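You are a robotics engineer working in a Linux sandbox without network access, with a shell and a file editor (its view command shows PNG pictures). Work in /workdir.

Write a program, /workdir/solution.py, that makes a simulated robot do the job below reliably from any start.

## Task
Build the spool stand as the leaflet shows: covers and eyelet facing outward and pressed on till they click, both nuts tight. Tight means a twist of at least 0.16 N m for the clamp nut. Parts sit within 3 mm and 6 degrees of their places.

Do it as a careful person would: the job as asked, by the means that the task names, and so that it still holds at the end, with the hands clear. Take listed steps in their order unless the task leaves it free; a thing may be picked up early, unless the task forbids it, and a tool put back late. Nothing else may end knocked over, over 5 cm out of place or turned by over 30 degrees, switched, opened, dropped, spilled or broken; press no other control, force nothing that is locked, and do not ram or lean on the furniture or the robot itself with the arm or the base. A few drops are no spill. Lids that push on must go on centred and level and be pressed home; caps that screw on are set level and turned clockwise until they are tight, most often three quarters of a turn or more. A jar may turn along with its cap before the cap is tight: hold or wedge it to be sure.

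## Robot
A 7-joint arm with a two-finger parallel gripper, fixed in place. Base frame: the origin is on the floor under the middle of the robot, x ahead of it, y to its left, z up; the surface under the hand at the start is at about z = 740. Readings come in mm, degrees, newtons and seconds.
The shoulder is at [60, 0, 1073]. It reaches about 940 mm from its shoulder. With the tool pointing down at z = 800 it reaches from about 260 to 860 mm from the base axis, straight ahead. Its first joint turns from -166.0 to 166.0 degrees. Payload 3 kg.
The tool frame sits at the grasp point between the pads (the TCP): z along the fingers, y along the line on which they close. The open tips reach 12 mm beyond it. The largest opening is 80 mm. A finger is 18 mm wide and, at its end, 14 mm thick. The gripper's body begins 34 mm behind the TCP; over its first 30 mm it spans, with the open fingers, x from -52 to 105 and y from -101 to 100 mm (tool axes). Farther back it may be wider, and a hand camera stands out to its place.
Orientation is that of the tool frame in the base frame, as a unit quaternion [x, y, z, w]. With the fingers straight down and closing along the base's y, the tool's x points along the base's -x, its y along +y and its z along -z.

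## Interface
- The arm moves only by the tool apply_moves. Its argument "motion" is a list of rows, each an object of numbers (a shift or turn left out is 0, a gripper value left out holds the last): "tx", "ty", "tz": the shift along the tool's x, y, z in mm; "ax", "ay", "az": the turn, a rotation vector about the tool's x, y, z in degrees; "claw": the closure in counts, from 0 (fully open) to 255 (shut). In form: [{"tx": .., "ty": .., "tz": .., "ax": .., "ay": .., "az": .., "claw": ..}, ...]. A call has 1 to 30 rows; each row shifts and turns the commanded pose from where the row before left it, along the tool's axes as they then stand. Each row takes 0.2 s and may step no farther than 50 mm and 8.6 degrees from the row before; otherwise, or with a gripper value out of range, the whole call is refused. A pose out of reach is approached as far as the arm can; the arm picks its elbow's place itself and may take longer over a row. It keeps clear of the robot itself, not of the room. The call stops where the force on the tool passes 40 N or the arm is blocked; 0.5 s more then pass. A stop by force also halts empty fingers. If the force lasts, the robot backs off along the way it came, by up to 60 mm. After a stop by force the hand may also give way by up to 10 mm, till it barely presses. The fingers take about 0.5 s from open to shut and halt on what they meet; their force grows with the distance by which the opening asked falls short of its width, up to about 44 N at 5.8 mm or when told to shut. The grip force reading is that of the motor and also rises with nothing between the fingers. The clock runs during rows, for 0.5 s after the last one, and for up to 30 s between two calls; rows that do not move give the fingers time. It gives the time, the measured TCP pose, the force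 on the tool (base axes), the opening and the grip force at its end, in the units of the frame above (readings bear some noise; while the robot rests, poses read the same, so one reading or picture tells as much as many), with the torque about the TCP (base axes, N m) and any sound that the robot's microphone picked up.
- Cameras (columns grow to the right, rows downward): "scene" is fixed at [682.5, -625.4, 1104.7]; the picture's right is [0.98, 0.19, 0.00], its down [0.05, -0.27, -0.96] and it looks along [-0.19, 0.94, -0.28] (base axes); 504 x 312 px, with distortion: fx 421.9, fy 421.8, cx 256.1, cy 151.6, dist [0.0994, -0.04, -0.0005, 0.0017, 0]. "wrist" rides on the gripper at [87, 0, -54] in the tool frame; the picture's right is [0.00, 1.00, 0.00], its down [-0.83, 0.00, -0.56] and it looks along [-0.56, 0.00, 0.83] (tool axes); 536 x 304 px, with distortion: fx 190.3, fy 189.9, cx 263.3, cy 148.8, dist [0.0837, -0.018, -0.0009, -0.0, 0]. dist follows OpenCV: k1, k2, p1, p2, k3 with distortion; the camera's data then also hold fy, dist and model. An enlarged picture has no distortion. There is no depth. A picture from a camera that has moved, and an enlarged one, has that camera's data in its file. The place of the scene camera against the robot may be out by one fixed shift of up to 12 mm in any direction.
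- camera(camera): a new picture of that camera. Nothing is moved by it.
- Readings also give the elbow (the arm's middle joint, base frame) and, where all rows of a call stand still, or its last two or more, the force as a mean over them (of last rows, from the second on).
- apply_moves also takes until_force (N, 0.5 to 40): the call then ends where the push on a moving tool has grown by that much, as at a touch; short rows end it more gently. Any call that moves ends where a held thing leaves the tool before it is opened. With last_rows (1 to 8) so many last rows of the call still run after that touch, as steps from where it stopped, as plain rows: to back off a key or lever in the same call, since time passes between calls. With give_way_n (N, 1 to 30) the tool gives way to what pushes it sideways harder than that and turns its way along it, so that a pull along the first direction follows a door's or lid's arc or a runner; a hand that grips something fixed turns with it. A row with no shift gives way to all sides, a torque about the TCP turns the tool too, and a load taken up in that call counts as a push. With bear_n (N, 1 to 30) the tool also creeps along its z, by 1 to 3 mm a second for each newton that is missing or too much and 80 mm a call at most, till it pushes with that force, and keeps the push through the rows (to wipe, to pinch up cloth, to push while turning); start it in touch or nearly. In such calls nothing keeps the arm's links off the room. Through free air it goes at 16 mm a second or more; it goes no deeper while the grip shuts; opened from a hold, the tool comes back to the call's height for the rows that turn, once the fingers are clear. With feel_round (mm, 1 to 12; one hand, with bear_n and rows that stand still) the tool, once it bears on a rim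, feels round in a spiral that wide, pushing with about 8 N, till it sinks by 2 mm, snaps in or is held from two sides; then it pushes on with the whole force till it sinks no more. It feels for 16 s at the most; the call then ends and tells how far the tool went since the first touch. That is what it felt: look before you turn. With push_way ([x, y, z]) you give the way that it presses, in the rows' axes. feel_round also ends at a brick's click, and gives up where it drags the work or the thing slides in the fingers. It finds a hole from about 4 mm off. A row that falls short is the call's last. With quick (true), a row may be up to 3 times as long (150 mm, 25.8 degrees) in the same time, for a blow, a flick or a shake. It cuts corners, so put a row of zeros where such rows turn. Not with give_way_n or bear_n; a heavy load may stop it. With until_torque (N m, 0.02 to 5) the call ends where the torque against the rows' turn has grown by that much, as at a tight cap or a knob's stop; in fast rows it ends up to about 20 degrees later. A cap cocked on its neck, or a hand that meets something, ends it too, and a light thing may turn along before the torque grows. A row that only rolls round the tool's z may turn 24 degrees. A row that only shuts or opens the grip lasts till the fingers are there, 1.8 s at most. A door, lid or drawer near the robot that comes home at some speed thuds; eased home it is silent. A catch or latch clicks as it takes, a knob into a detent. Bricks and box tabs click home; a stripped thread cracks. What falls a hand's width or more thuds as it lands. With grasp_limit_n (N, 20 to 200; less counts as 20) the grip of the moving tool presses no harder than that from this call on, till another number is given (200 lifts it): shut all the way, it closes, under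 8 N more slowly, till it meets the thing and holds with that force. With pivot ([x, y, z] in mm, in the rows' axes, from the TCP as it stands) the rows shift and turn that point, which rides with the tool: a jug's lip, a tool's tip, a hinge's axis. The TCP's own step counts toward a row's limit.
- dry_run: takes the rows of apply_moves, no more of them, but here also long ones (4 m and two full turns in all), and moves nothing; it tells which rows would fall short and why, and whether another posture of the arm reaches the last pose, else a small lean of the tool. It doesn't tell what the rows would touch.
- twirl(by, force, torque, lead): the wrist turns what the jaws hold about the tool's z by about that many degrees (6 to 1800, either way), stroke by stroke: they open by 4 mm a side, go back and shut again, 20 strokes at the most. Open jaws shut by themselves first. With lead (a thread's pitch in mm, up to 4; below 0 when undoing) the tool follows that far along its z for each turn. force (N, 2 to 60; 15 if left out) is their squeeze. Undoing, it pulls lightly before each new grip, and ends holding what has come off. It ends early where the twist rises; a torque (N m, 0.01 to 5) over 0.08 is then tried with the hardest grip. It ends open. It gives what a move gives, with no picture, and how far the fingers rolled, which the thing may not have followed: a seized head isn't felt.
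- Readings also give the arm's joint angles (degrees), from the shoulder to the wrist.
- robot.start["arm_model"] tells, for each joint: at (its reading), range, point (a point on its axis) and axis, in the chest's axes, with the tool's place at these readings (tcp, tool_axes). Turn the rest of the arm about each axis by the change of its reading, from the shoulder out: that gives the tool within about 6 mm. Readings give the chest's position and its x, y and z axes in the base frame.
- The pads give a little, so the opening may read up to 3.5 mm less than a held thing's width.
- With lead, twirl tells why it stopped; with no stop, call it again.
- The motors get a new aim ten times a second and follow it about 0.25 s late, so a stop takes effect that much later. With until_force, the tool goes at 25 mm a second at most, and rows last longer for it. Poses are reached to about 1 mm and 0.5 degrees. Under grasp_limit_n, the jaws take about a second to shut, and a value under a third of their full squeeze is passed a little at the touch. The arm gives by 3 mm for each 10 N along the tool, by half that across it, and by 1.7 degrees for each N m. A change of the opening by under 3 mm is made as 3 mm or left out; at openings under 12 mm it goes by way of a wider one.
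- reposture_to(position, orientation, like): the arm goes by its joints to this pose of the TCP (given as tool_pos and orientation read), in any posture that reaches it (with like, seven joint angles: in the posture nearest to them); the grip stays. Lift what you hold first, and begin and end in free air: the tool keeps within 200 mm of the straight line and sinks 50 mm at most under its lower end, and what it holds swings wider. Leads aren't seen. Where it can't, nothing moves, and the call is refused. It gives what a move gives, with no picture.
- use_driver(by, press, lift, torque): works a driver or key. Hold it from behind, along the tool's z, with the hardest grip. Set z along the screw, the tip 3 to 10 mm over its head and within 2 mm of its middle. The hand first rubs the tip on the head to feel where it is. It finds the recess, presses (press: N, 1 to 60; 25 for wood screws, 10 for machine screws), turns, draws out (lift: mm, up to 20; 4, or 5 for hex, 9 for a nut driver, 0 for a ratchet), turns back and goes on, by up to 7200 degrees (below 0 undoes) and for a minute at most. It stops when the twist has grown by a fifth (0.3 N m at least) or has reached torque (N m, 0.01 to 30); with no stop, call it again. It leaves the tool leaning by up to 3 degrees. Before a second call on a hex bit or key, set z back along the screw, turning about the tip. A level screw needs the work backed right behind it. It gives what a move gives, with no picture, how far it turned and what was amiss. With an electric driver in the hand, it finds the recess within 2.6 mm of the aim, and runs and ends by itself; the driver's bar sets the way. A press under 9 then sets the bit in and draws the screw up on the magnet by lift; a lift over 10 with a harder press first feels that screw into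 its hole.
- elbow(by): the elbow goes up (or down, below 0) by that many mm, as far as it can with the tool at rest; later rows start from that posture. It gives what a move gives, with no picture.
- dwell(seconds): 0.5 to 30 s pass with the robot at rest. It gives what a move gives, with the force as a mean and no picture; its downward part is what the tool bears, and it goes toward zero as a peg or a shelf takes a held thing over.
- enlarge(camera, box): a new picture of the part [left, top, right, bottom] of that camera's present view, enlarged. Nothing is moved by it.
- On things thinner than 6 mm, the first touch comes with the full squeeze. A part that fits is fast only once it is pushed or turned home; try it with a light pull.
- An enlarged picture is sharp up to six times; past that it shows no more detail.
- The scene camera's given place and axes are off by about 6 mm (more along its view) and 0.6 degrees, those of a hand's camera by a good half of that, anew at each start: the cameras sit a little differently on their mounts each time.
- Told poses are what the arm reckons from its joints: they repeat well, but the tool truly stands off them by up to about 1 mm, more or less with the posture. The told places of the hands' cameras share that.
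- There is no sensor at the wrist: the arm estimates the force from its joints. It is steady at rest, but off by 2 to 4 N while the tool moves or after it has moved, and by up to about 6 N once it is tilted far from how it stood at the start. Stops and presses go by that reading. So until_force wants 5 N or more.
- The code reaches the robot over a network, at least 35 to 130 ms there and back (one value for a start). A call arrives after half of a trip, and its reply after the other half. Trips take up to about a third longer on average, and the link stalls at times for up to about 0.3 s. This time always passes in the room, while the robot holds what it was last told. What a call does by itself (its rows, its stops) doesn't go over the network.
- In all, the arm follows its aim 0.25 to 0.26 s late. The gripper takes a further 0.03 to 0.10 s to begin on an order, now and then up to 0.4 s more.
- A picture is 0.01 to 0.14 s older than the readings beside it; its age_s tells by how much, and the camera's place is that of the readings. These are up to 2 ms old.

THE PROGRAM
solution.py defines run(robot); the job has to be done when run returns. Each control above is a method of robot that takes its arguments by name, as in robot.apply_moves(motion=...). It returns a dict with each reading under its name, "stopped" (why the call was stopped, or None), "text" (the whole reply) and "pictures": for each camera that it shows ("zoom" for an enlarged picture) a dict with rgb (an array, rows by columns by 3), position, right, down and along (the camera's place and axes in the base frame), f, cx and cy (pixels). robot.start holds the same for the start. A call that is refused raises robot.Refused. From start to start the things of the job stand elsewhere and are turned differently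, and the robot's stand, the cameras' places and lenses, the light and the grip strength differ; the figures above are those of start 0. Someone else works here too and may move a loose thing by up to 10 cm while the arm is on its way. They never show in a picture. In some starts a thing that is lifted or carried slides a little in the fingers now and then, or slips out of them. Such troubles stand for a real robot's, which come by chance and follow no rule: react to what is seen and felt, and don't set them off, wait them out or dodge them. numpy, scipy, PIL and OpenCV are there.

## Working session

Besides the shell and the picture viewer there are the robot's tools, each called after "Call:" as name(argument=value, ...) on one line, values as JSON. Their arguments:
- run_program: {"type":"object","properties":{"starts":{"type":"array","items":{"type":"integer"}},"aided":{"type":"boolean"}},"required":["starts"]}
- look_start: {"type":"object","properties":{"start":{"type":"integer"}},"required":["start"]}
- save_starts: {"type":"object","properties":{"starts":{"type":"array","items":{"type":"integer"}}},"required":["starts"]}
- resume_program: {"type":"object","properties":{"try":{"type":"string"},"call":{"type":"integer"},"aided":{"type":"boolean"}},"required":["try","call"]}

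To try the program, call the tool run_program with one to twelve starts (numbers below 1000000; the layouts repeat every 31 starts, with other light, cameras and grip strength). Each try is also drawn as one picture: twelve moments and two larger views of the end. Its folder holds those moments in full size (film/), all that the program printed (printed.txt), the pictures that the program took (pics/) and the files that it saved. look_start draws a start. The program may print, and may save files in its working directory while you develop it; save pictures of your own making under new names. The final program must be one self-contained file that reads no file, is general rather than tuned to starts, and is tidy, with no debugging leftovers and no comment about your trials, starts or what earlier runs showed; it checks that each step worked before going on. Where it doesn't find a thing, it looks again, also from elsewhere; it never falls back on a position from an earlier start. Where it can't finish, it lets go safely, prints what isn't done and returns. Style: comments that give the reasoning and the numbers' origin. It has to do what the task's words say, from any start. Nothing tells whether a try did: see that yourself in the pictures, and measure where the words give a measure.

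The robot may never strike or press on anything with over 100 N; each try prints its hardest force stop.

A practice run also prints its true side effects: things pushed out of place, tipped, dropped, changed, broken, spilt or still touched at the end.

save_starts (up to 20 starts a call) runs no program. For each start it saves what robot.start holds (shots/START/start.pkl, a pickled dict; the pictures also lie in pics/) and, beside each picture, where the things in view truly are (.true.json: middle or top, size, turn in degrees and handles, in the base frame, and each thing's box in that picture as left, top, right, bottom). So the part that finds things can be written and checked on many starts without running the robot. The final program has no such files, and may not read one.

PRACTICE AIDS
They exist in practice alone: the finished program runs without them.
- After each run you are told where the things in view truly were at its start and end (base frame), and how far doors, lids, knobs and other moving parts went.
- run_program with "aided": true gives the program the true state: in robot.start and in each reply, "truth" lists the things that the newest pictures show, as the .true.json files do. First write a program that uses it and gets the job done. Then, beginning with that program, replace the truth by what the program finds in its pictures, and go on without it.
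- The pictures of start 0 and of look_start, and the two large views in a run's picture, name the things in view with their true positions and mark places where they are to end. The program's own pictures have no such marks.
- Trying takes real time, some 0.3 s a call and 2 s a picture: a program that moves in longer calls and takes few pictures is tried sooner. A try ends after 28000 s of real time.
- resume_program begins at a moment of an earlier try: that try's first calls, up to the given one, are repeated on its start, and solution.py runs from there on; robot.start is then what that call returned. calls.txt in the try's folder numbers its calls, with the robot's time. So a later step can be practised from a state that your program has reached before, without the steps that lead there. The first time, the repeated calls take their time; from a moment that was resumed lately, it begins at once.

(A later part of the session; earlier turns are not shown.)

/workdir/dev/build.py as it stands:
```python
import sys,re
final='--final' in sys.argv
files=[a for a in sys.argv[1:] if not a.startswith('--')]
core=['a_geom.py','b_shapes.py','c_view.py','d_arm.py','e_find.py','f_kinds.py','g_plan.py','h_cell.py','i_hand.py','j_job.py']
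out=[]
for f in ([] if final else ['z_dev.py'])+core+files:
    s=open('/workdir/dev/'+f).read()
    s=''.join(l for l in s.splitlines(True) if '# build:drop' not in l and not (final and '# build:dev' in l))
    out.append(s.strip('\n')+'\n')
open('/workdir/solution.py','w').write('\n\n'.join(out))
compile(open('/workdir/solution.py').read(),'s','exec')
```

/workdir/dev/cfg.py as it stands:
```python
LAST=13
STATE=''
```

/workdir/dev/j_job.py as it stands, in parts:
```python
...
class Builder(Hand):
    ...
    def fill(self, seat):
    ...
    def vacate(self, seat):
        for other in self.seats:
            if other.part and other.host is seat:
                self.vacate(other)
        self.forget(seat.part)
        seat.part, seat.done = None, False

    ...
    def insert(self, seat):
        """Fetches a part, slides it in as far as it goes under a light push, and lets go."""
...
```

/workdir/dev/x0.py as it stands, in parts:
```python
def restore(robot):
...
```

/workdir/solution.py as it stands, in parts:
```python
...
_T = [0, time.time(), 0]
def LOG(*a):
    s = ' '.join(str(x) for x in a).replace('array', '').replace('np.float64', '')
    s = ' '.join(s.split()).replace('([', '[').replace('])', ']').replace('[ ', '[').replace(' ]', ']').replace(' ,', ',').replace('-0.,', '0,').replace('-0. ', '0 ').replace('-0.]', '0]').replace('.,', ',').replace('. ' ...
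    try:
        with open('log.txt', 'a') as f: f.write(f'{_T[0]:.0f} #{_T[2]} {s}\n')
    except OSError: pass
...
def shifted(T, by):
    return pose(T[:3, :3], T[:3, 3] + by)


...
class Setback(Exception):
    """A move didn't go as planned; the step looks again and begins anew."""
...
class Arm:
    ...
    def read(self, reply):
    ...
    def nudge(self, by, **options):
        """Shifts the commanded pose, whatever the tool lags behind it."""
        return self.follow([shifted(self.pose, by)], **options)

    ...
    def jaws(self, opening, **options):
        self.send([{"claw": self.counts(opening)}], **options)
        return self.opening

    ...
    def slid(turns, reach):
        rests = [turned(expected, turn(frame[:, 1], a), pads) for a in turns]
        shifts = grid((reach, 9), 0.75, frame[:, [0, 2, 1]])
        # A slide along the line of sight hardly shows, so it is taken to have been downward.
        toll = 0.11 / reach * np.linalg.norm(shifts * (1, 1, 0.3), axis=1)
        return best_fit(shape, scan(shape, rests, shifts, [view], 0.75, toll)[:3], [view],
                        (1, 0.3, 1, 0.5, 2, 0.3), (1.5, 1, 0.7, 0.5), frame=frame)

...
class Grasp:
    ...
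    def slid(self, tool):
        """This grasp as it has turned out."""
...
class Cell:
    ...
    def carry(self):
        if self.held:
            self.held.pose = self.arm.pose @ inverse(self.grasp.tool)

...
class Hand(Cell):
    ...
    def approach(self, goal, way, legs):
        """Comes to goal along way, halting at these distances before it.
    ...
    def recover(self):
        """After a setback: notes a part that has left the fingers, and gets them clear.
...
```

```bash
cd /workdir/dev; PYTHONPATH=. python3 /tmp/e.py; grep -n "PLAY" [a-k]_*.py; sed -n 1,12p j_job.py
cat > e9.py <<'E'
def run(robot):
    import traceback
    robot,c=restore(robot); arm=c.arm
    guide,seat=c.seats[11:13]; last={}
    inner=c.plug_in
    def plug_in(seat,tool,way):
        ok=inner(seat,tool,way)
        if ok: last.update(v=3,way=way,at=((arm.place-tool[:3,3])@way).round(1),push=round(c.push,1))
        else: LOG('RIM',3)
        return ok
    c.plug_in=plug_in
    plain=c.let_go
    def look():
        e=truth(robot,c,'eyelet',999); g=LASTTRUTH(robot)
        if not e or not g: return None
        d=np.array(e[0][0])-g[0]; w=last['way']; last['e']=np.array(e[0][0],float)
        return [round(float(x),1) for x in (d@-w,d@np.cross(w,Z),d[2])],e[0][2],g[1]
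    def let_go():
        if 'v' not in last: return plain()
        last['tool']=arm.pose; last['grasp']=c.grasp
        plain(); d=look()
        last['ok']=d is not None and abs(d[0][2]-16)<5 and abs(d[0][0]-8)<6
        LOG('TRIAL',last['v'],last['ok'],last['push'],last['at'],d)
        del last['v']
    c.let_go=let_go
    def tries(f):
        for _ in range(4):
            try: return f()
            except (Setback,robot.Refused) as s:
                LOG('SETBACK',s)
                with contextlib.suppress(Setback): c.recover()
        raise Setback('gave up')
    try:
        tries(c.survey); tries(lambda:c.fill(guide))
        for k in range(14):
            if _T[2]>900: break
            tries(lambda:c.insert(seat) if guide.done else (c.fill(guide),c.insert(seat)))
            part=seat.part
            if not last['ok']: c.vacate(seat); continue
            seat.part=None; part.seat=None
            c.approach(shifted(last['tool'],0.5*Z),-Z,(10,0)); arm.jaws(0); c.way_out=[]
            c.held,c.grasp=part,last['grasp'].slid(last['grasp'].intended)
            arm.nudge(-15*last['way'],step=3); arm.nudge(30*Z); c.carry()
        print('done',k)
    except Exception as e:
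        LOG(traceback.format_exc()[-700:]); print('failed',repr(e))
_LT=[None]
def truth(robot,c,name,near=70):
    r=robot.enlarge(camera='wrist',box=[90,30,440,228]); _LT[0]=r.get('truth',[])
    return [(t['centre'],t['yaw'],t['tilt']) for t in _LT[0] if name in t['name']]
def LASTTRUTH(robot):
    g=[(np.array(t['centre']),t['tilt']) for t in _LT[0] if t['name'].endswith('guide')]
    return g[0] if g else None
E
python3 build.py cfg.py x0.py e9.py; python3 -c "
import ast;ast.parse(open('/workdir/solution.py').read())"
```

```text
j_job.py:6:PLAY = 2.5    # degrees by which a rail or the guide can tip either way in its socket
j_job.py:138:            T, quality = best_fit(part.shape, [self.leaning(seat.host, a) for a in (-PLAY, 0, PLAY)],
j_job.py:222:        home = self.home(seat, 0 if kind.name == "eyelet" else PLAY)
j_job.py:260:            felt = PLAY + np.degrees((seat.short - left) / height)
j_job.py:284:            left = self.creep(shifted(aim, (height * np.radians(PLAY) - 0.3) * way), way, 3)
from i_hand import *  # build:drop


# ---------------------------------------------------------------- the leaflet's steps

PLAY = 2.5    # degrees by which a rail or the guide can tip either way in its socket


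class Seat:
    """A place in the stand.

    host: the seat of the part that carries it, or None on the base. local: the part's pose there.
```

Call:
run_program(starts=[63,64,65,71,72,74,76,77], aided=true)

```text
start 63: the program ran to its end; ended at 1062 s after 870 calls; force stops 0; side effects: stand eyelet is still touched; picture: runs/040_start63/film.png
truly, at the start (base frame, mm): spool stand base middle [532.0, 293.0, 767.0], turned 54.0 degrees; roller rail middle [428.0, 590.0, 756.0], turned 61.0 degrees; roller bearing middle [354.0, 367.0, 755.0], turned -45.0 degrees; roller bearing middle [315.0, 406.0, 755.0], turned -45.0 degrees; roller rail middle [801.0, 153.0, 757.0], turned -12.0 degrees; roller bearing middle [613.0, 116.0, 755.0], turned -47.0 degrees; roller bearing middle [651.0, 76.0, 755.0], turned -47.0 degrees; clamp bar middle [630.0, 8.0, 758.0], turned -47.0 degrees; filament guide middle [241.0, 395.0, 753.0], turned 88.0 degrees; rail cover middle [341.0, 480.0, 760.0], turned -45.0 degrees; clamp nut middle [162.0, 440.0, 754.0], turned 7.0 degrees; rail cover middle [726.0, 98.0, 760.0], turned -47.0 degrees; clamp nut middle [708.0, 3.0, 754.0], turned 103.0 degrees; guide eyelet middle [340.0, 326.0, 756.0], turned 12.0 degrees
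truly, at the end (base frame, mm): spool stand base middle [532.0, 293.0, 767.0], turned 54.0 degrees; roller rail middle [428.0, 590.0, 756.0], turned 61.0 degrees; roller bearing middle [354.0, 367.0, 755.0], turned -45.0 degrees; roller bearing middle [315.0, 406.0, 755.0], turned -45.0 degrees; roller rail middle [801.0, 153.0, 757.0], turned -12.0 degrees; roller bearing middle [613.0, 116.0, 755.0], turned -47.0 degrees; roller bearing middle [651.0, 76.0, 755.0], turned -47.0 degrees; clamp bar middle [630.0, 8.0, 758.0], turned -47.0 degrees; filament guide middle [598.0, 245.0, 777.0], turned 53.0 degrees; rail cover middle [341.0, 480.0, 760.0], turned -45.0 degrees; clamp nut middle [162.0, 440.0, 754.0], turned 7.0 degrees; rail cover middle [726.0, 98.0, 760.0], turned -47.0 degrees; clamp nut middle [708.0, 3.0, 754.0], turned 103.0 degrees; guide eyelet middle [616.0, 231.0, 824.0], turned -126.0 degrees; stand clamp board middle [711.0, 85.0, 748.0], turned -47.0 degrees; spool stand leaflet middle [742.0, 518.0, 873.0], turned -39.0 degrees
done 13

start 64: the program ran to its end; ended at 1043 s after 799 calls; force stops 0; side effects: stand eyelet is still touched; picture: runs/040_start64/film.png
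truly, at the start (base frame, mm): spool stand base middle [548.0, 478.0, 767.0], turned -39.0 degrees; roller rail middle [425.0, 712.0, 757.0], turned 129.0 degrees; roller bearing middle [394.0, 544.0, 755.0], turned -46.0 degrees; roller bearing middle [356.0, 584.0, 755.0], turned -46.0 degrees; roller rail middle [846.0, 352.0, 757.0], turned -71.0 degrees; roller bearing middle [645.0, 330.0, 755.0], turned -58.0 degrees; roller bearing middle [673.0, 283.0, 755.0], turned -58.0 degrees; clamp bar middle [639.0, 221.0, 758.0], turned -58.0 degrees; filament guide middle [264.0, 575.0, 753.0], turned 161.0 degrees; rail cover middle [383.0, 657.0, 760.0], turned -46.0 degrees; clamp nut middle [374.0, 783.0, 754.0], turned -118.0 degrees; rail cover middle [752.0, 291.0, 760.0], turned -58.0 degrees; clamp nut middle [797.0, 185.0, 754.0], turned -140.0 degrees; guide eyelet middle [328.0, 605.0, 756.0], turned 39.0 degrees; stand rail board middle [368.0, 643.0, 748.0], turned -46.0 degrees
truly, at the end (base frame, mm): spool stand base middle [548.0, 478.0, 767.0], turned -39.0 degrees; roller rail middle [425.0, 712.0, 757.0], turned 129.0 degrees; roller bearing middle [394.0, 544.0, 755.0], turned -46.0 degrees; roller bearing middle [356.0, 584.0, 755.0], turned -46.0 degrees; roller rail middle [846.0, 352.0, 757.0], turned -71.0 degrees; roller bearing middle [645.0, 330.0, 755.0], turned -58.0 degrees; roller bearing middle [674.0, 283.0, 755.0], turned -58.0 degrees; clamp bar middle [639.0, 221.0, 758.0], turned -58.0 degrees; filament guide middle [496.0, 415.0, 777.0], turned -40.0 degrees; rail cover middle [383.0, 657.0, 760.0], turned -46.0 degrees; clamp nut middle [374.0, 783.0, 754.0], turned -118.0 degrees; rail cover middle [752.0, 291.0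, 760.0], turned -58.0 degrees; clamp nut middle [797.0, 185.0, 754.0], turned -140.0 degrees; guide eyelet middle [480.0, 396.0, 824.0], turned 140.0 degrees; stand rail board middle [368.0, 643.0, 748.0], turned -46.0 degrees; stand clamp board middle [735.0, 280.0, 748.0], turned -58.0 degrees
done 13

start 65: the program ran to its end; ended at 1036 s after 840 calls; force stops 0; side effects: stand eyelet is still touched; picture: runs/040_start65/film.png
truly, at the start (base frame, mm): spool stand base middle [539.0, 340.0, 767.0], turned 131.0 degrees; roller rail middle [471.0, 696.0, 749.0], turned -126.0 degrees; roller bearing middle [374.0, 449.0, 755.0], turned -35.0 degrees; roller bearing middle [329.0, 481.0, 755.0], turned -35.0 degrees; roller rail middle [837.0, 242.0, 754.0], turned 75.0 degrees; roller bearing middle [597.0, 155.0, 755.0], turned -45.0 degrees; roller bearing middle [636.0, 116.0, 755.0], turned -45.0 degrees; clamp bar middle [616.0, 47.0, 758.0], turned -45.0 degrees; filament guide middle [277.0, 425.0, 753.0], turned -80.0 degrees; rail cover middle [342.0, 559.0, 760.0], turned -35.0 degrees; clamp nut middle [309.0, 523.0, 754.0], turned -77.0 degrees; rail cover middle [710.0, 140.0, 760.0], turned -45.0 degrees; clamp nut middle [736.0, 46.0, 754.0], turned -7.0 degrees; guide eyelet middle [409.0, 504.0, 756.0], turned 100.0 degrees; stand clamp board middle [696.0, 126.0, 748.0], turned -45.0 degrees; stand rail board middle [330.0, 542.0, 748.0], turned -35.0 degrees
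truly, at the end (base frame, mm): spool stand base middle [539.0, 340.0, 767.0], turned 131.0 degrees; roller rail middle [471.0, 696.0, 749.0], turned -126.0 degrees; roller bearing middle [374.0, 449.0, 755.0], turned -35.0 degrees; roller bearing middle [329.0, 481.0, 755.0], turned -35.0 degrees; roller rail middle [837.0, 242.0, 754.0], turned 75.0 degrees; roller bearing middle [597.0, 155.0, 755.0], turned -45.0 degrees; roller bearing middle [636.0, 116.0, 755.0], turned -45.0 degrees; clamp bar middle [617.0, 47.0, 758.0], turned -45.0 degrees; filament guide middle [600.0, 394.0, 777.0], turned 131.0 degrees; rail cover middle [342.0, 559.0, 760.0], turned -35.0 degrees; clamp nut middle [309.0, 523.0, 754.0], turned -77.0 degrees; rail cover middle [710.0, 141.0, 760.0], turned -45.0 degrees; clamp nut middle [736.0, 46.0, 754.0], turned -7.0 degrees; guide eyelet middle [617.0, 409.0, 822.0], turned -49.0 degrees; spool stand leaflet middle [741.0, 559.0, 873.0], turned -49.0 degrees; stand clamp board middle [696.0, 126.0, 748.0], turned -45.0 degrees
done 13

start 71: the program ran to its end; ended at 1007 s after 790 calls; force stops 0; side effects: stand eyelet is still touched; picture: runs/040_start71/film.png
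truly, at the start (base frame, mm): spool stand base middle [615.0, 302.0, 767.0], turned -30.0 degrees; roller rail middle [475.0, 545.0, 757.0], turned -42.0 degrees; roller bearing middle [443.0, 375.0, 755.0], turned -42.0 degrees; roller bearing middle [402.0, 412.0, 755.0], turned -42.0 degrees; roller rail middle [907.0, 165.0, 757.0], turned -61.0 degrees; roller bearing middle [712.0, 149.0, 755.0], turned -52.0 degrees; roller bearing middle [745.0, 105.0, 755.0], turned -52.0 degrees; clamp bar middle [718.0, 40.0, 758.0], turned -52.0 degrees; filament guide middle [491.0, 427.0, 753.0], turned -23.0 degrees; rail cover middle [423.0, 488.0, 760.0], turned -42.0 degrees; clamp nut middle [362.0, 439.0, 754.0], turned -21.0 degrees; rail cover middle [822.0, 121.0, 760.0], turned -52.0 degrees; clamp nut middle [888.0, 23.0, 754.0], turned 69.0 degrees; guide eyelet middle [366.0, 371.0, 756.0], turned -28.0 degrees; stand clamp board middle [806.0, 108.0, 748.0], turned -52.0 degrees
truly, at the end (base frame, mm): spool stand base middle [615.0, 302.0, 767.0], turned -30.0 degrees; roller rail middle [475.0, 545.0, 757.0], turned -42.0 degrees; roller bearing middle [443.0, 375.0, 755.0], turned -42.0 degrees; roller bearing middle [402.0, 412.0, 755.0], turned -42.0 degrees; roller rail middle [907.0, 165.0, 757.0], turned -61.0 degrees; roller bearing middle [712.0, 149.0, 755.0], turned -52.0 degrees; roller bearing middle [745.0, 105.0, 755.0], turned -52.0 degrees; clamp bar middle [718.0, 40.0, 758.0], turned -52.0 degrees; filament guide middle [574.0, 231.0, 777.0], turned -30.0 degrees; rail cover middle [423.0, 488.0, 760.0], turned -42.0 degrees; clamp nut middle [362.0, 439.0, 754.0], turned -21.0 degrees; rail cover middle [822.0, 121.0, 760.0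], turned -52.0 degrees; clamp nut middle [888.0, 23.0, 754.0], turned 69.0 degrees; guide eyelet middle [562.0, 211.0, 823.0], turned 152.0 degrees; stand clamp board middle [806.0, 108.0, 748.0], turned -52.0 degrees; stand rail board middle [409.0, 473.0, 748.0], turned -42.0 degrees
done 13

start 72: the program ran to its end; ended at 1197 s after 911 calls; force stops 0; side effects: stand eyelet is still touched; picture: runs/040_start72/film.png
truly, at the start (base frame, mm): spool stand base middle [574.0, 336.0, 767.0], turned -129.0 degrees; roller rail middle [400.0, 534.0, 757.0], turned -45.0 degrees; roller bearing middle [359.0, 366.0, 755.0], turned -45.0 degrees; roller bearing middle [320.0, 405.0, 755.0], turned -45.0 degrees; roller rail middle [782.0, 145.0, 757.0], turned -43.0 degrees; roller bearing middle [616.0, 99.0, 755.0], turned -43.0 degrees; roller bearing middle [656.0, 61.0, 755.0], turned -43.0 degrees; clamp bar middle [639.0, -8.0, 758.0], turned -43.0 degrees; filament guide middle [247.0, 391.0, 753.0], turned 45.0 degrees; rail cover middle [345.0, 480.0, 760.0], turned -45.0 degrees; clamp nut middle [274.0, 451.0, 754.0], turned -45.0 degrees; rail cover middle [730.0, 89.0, 760.0], turned -43.0 degrees; clamp nut middle [740.0, 14.0, 754.0], turned 172.0 degrees; guide eyelet middle [243.0, 348.0, 756.0], turned 43.0 degrees; stand rail board middle [331.0, 465.0, 748.0], turned -45.0 degrees; teal t-shirt middle [176.0, 709.0, 784.0], its own corners (two of the hem, then the upper outer ends) [[248.0, 648.0, 743.0], [155.0, 703.0, 742.0], [324.0, 743.0, 752.0], [183.0, 618.0, 741.0]], the middle of its top edge [121.0, 810.0, 745.0], 12% lying open
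truly, at the end (base frame, mm): spool stand base middle [574.0, 336.0, 767.0], turned -129.0 degrees; roller rail middle [400.0, 534.0, 757.0], turned -45.0 degrees; roller bearing middle [359.0, 366.0, 755.0], turned -45.0 degrees; roller bearing middle [320.0, 405.0, 755.0], turned -45.0 degrees; roller rail middle [782.0, 145.0, 757.0], turned -43.0 degrees; roller bearing middle [616.0, 99.0, 755.0], turned -43.0 degrees; roller bearing middle [656.0, 61.0, 755.0], turned -43.0 degrees; clamp bar middle [639.0, -8.0, 758.0], turned -43.0 degrees; filament guide middle [510.0, 387.0, 777.0], turned -128.0 degrees; rail cover middle [345.0, 480.0, 760.0], turned -45.0 degrees; clamp nut middle [274.0, 451.0, 754.0], turned -45.0 degrees; rail cover middle [730.0, 89.0, 760.0], turned -43.0 degrees; clamp nut middle [740.0, 14.0, 754.0], turned 172.0 degrees; guide eyelet middle [492.0, 400.0, 823.0], turned 51.0 degrees; stand rail board middle [331.0, 465.0, 748.0], turned -45.0 degrees; spool stand leaflet middle [729.0, 533.0, 873.0], turned -47.0 degrees
done 13

start 74: the program ran to its end; ended at 1072 s after 842 calls; force stops 0; side effects: stand eyelet is still touched; picture: runs/040_start74/film.png
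truly, at the start (base frame, mm): spool stand base middle [573.0, 331.0, 767.0], turned -41.0 degrees; roller rail middle [463.0, 638.0, 749.0], turned -54.0 degrees; roller bearing middle [372.0, 387.0, 755.0], turned -51.0 degrees; roller bearing middle [338.0, 430.0, 755.0], turned -51.0 degrees; roller rail middle [810.0, 185.0, 757.0], turned -39.0 degrees; roller bearing middle [648.0, 126.0, 755.0], turned -39.0 degrees; roller bearing middle [691.0, 92.0, 755.0], turned -39.0 degrees; clamp bar middle [680.0, 22.0, 758.0], turned -39.0 degrees; filament guide middle [278.0, 378.0, 753.0], turned 124.0 degrees; rail cover middle [371.0, 501.0, 760.0], turned -51.0 degrees; clamp nut middle [287.0, 467.0, 754.0], turned 50.0 degrees; rail cover middle [762.0, 125.0, 760.0], turned -39.0 degrees; clamp nut middle [806.0, 47.0, 754.0], turned -41.0 degrees; guide eyelet middle [428.0, 428.0, 756.0], turned 52.0 degrees; stand rail board middle [355.0, 489.0, 748.0], turned -51.0 degrees; teal t-shirt middle [211.0, 744.0, 784.0], its own corners (two of the hem, then the upper outer ends) [[284.0, 683.0, 743.0], [190.0, 738.0, 742.0], [359.0, 778.0, 752.0], [218.0, 653.0, 741.0]], the middle of its top edge [156.0, 845.0, 745.0], 12% lying open
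truly, at the end (base frame, mm): spool stand base middle [573.0, 331.0, 767.0], turned -41.0 degrees; roller rail middle [463.0, 638.0, 749.0], turned -54.0 degrees; roller bearing middle [372.0, 387.0, 755.0], turned -51.0 degrees; roller rail middle [810.0, 185.0, 757.0], turned -39.0 degrees; roller bearing middle [648.0, 126.0, 755.0], turned -39.0 degrees; roller bearing middle [691.0, 92.0, 755.0], turned -39.0 degrees; clamp bar middle [680.0, 22.0, 758.0], turned -39.0 degrees; filament guide middle [520.0, 269.0, 777.0], turned -40.0 degrees; rail cover middle [371.0, 501.0, 760.0], turned -51.0 degrees; clamp nut middle [287.0, 467.0, 754.0], turned 50.0 degrees; rail cover middle [762.0, 125.0, 760.0], turned -39.0 degrees; clamp nut middle [806.0, 47.0, 754.0], turned -41.0 degrees; guide eyelet middle [506.0, 251.0, 823.0], turned 139.0 degrees; stand clamp board middle [750.0, 109.0, 748.0], turned -39.0 degrees; stand rail board middle [355.0, 489.0, 748.0], turned -51.0 degrees; spool stand leaflet middle [770.0, 553.0, 873.0], turned -44.0 degrees
done 13

start 76: the program ran to its end; ended at 1748 s after 1663 calls; force stops 0; side effects: none; picture: runs/040_start76/film.png
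truly, at the start (base frame, mm): spool stand base middle [578.0, 468.0, 767.0], turned -52.0 degrees; roller rail middle [438.0, 762.0, 757.0], turned -179.0 degrees; roller bearing middle [392.0, 538.0, 755.0], turned -45.0 degrees; roller bearing middle [353.0, 576.0, 755.0], turned -45.0 degrees; roller rail middle [792.0, 307.0, 757.0], turned -46.0 degrees; roller bearing middle [624.0, 269.0, 755.0], turned -46.0 degrees; roller bearing middle [662.0, 230.0, 755.0], turned -46.0 degrees; clamp bar middle [642.0, 162.0, 758.0], turned -46.0 degrees; filament guide middle [437.0, 582.0, 753.0], turned -47.0 degrees; rail cover middle [378.0, 651.0, 760.0], turned -45.0 degrees; clamp nut middle [211.0, 586.0, 754.0], turned 39.0 degrees; rail cover middle [737.0, 254.0, 760.0], turned -46.0 degrees; clamp nut middle [815.0, 199.0, 754.0], turned 24.0 degrees; guide eyelet middle [374.0, 501.0, 756.0], turned -94.0 degrees; stand clamp board middle [723.0, 240.0, 748.0], turned -46.0 degrees
truly, at the end (base frame, mm): spool stand base middle [578.0, 468.0, 767.0], turned -52.0 degrees; roller rail middle [438.0, 762.0, 757.0], turned -179.0 degrees; roller bearing middle [392.0, 538.0, 755.0], turned -45.0 degrees; roller bearing middle [353.0, 576.0, 755.0], turned -45.0 degrees; roller rail middle [793.0, 307.0, 757.0], turned -46.0 degrees; roller bearing middle [624.0, 269.0, 755.0], turned -46.0 degrees; roller bearing middle [663.0, 230.0, 755.0], turned -46.0 degrees; clamp bar middle [643.0, 162.0, 758.0], turned -46.0 degrees; filament guide middle [514.0, 417.0, 777.0], turned -52.0 degrees; rail cover middle [378.0, 651.0, 760.0], turned -45.0 degrees; clamp nut middle [211.0, 586.0, 754.0], turned 39.0 degrees; rail cover middle [737.0, 254.0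, 760.0], turned -46.0 degrees; clamp nut middle [815.0, 200.0, 754.0], turned 24.0 degrees; guide eyelet middle [490.0, 401.0, 747.0], turned -121.0 degrees; stand clamp board middle [723.0, 240.0, 748.0], turned -46.0 degrees
failed Setback('gave up')

start 77: the program ran to its end; ended at 777 s after 567 calls; force stops 0; side effects: none; picture: runs/040_start77/film.png
truly, at the start (base frame, mm): spool stand base middle [569.0, 315.0, 767.0], turned 134.0 degrees; roller rail middle [438.0, 594.0, 757.0], turned 173.0 degrees; roller bearing middle [402.0, 403.0, 755.0], turned -45.0 degrees; roller bearing middle [363.0, 442.0, 755.0], turned -45.0 degrees; roller rail middle [887.0, 243.0, 755.0], turned 179.0 degrees; roller bearing middle [667.0, 155.0, 755.0], turned -41.0 degrees; roller bearing middle [709.0, 119.0, 755.0], turned -41.0 degrees; clamp bar middle [694.0, 49.0, 758.0], turned -41.0 degrees; filament guide middle [264.0, 412.0, 753.0], turned 161.0 degrees; rail cover middle [387.0, 516.0, 760.0], turned -45.0 degrees; clamp nut middle [207.0, 458.0, 754.0], turned 76.0 degrees; rail cover middle [781.0, 148.0, 760.0], turned -41.0 degrees; clamp nut middle [750.0, 90.0, 754.0], turned 152.0 degrees; guide eyelet middle [464.0, 440.0, 756.0], turned 85.0 degrees; stand rail board middle [373.0, 502.0, 748.0], turned -45.0 degrees
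truly, at the end (base frame, mm): spool stand base middle [568.0, 315.0, 767.0], turned 134.0 degrees; roller rail middle [438.0, 594.0, 757.0], turned 173.0 degrees; roller bearing middle [402.0, 403.0, 755.0], turned -45.0 degrees; roller bearing middle [363.0, 442.0, 755.0], turned -45.0 degrees; roller rail middle [887.0, 243.0, 755.0], turned 179.0 degrees; roller bearing middle [667.0, 155.0, 755.0], turned -41.0 degrees; roller bearing middle [709.0, 119.0, 755.0], turned -41.0 degrees; clamp bar middle [694.0, 49.0, 758.0], turned -41.0 degrees; filament guide middle [627.0, 372.0, 777.0], turned 134.0 degrees; rail cover middle [387.0, 516.0, 760.0], turned -45.0 degrees; clamp nut middle [207.0, 458.0, 754.0], turned 76.0 degrees; rail cover middle [781.0, 148.0, 760.0], turned -41.0 degrees; clamp nut middle [750.0, 90.0, 754.0], turned 152.0 degrees; guide eyelet middle [679.0, 381.0, 747.0], turned -174.0 degrees; spool stand leaflet middle [767.0, 556.0, 873.0], turned -46.0 degrees; stand clamp board middle [768.0, 133.0, 748.0], turned -41.0 degrees
failed Setback('gave up')
```

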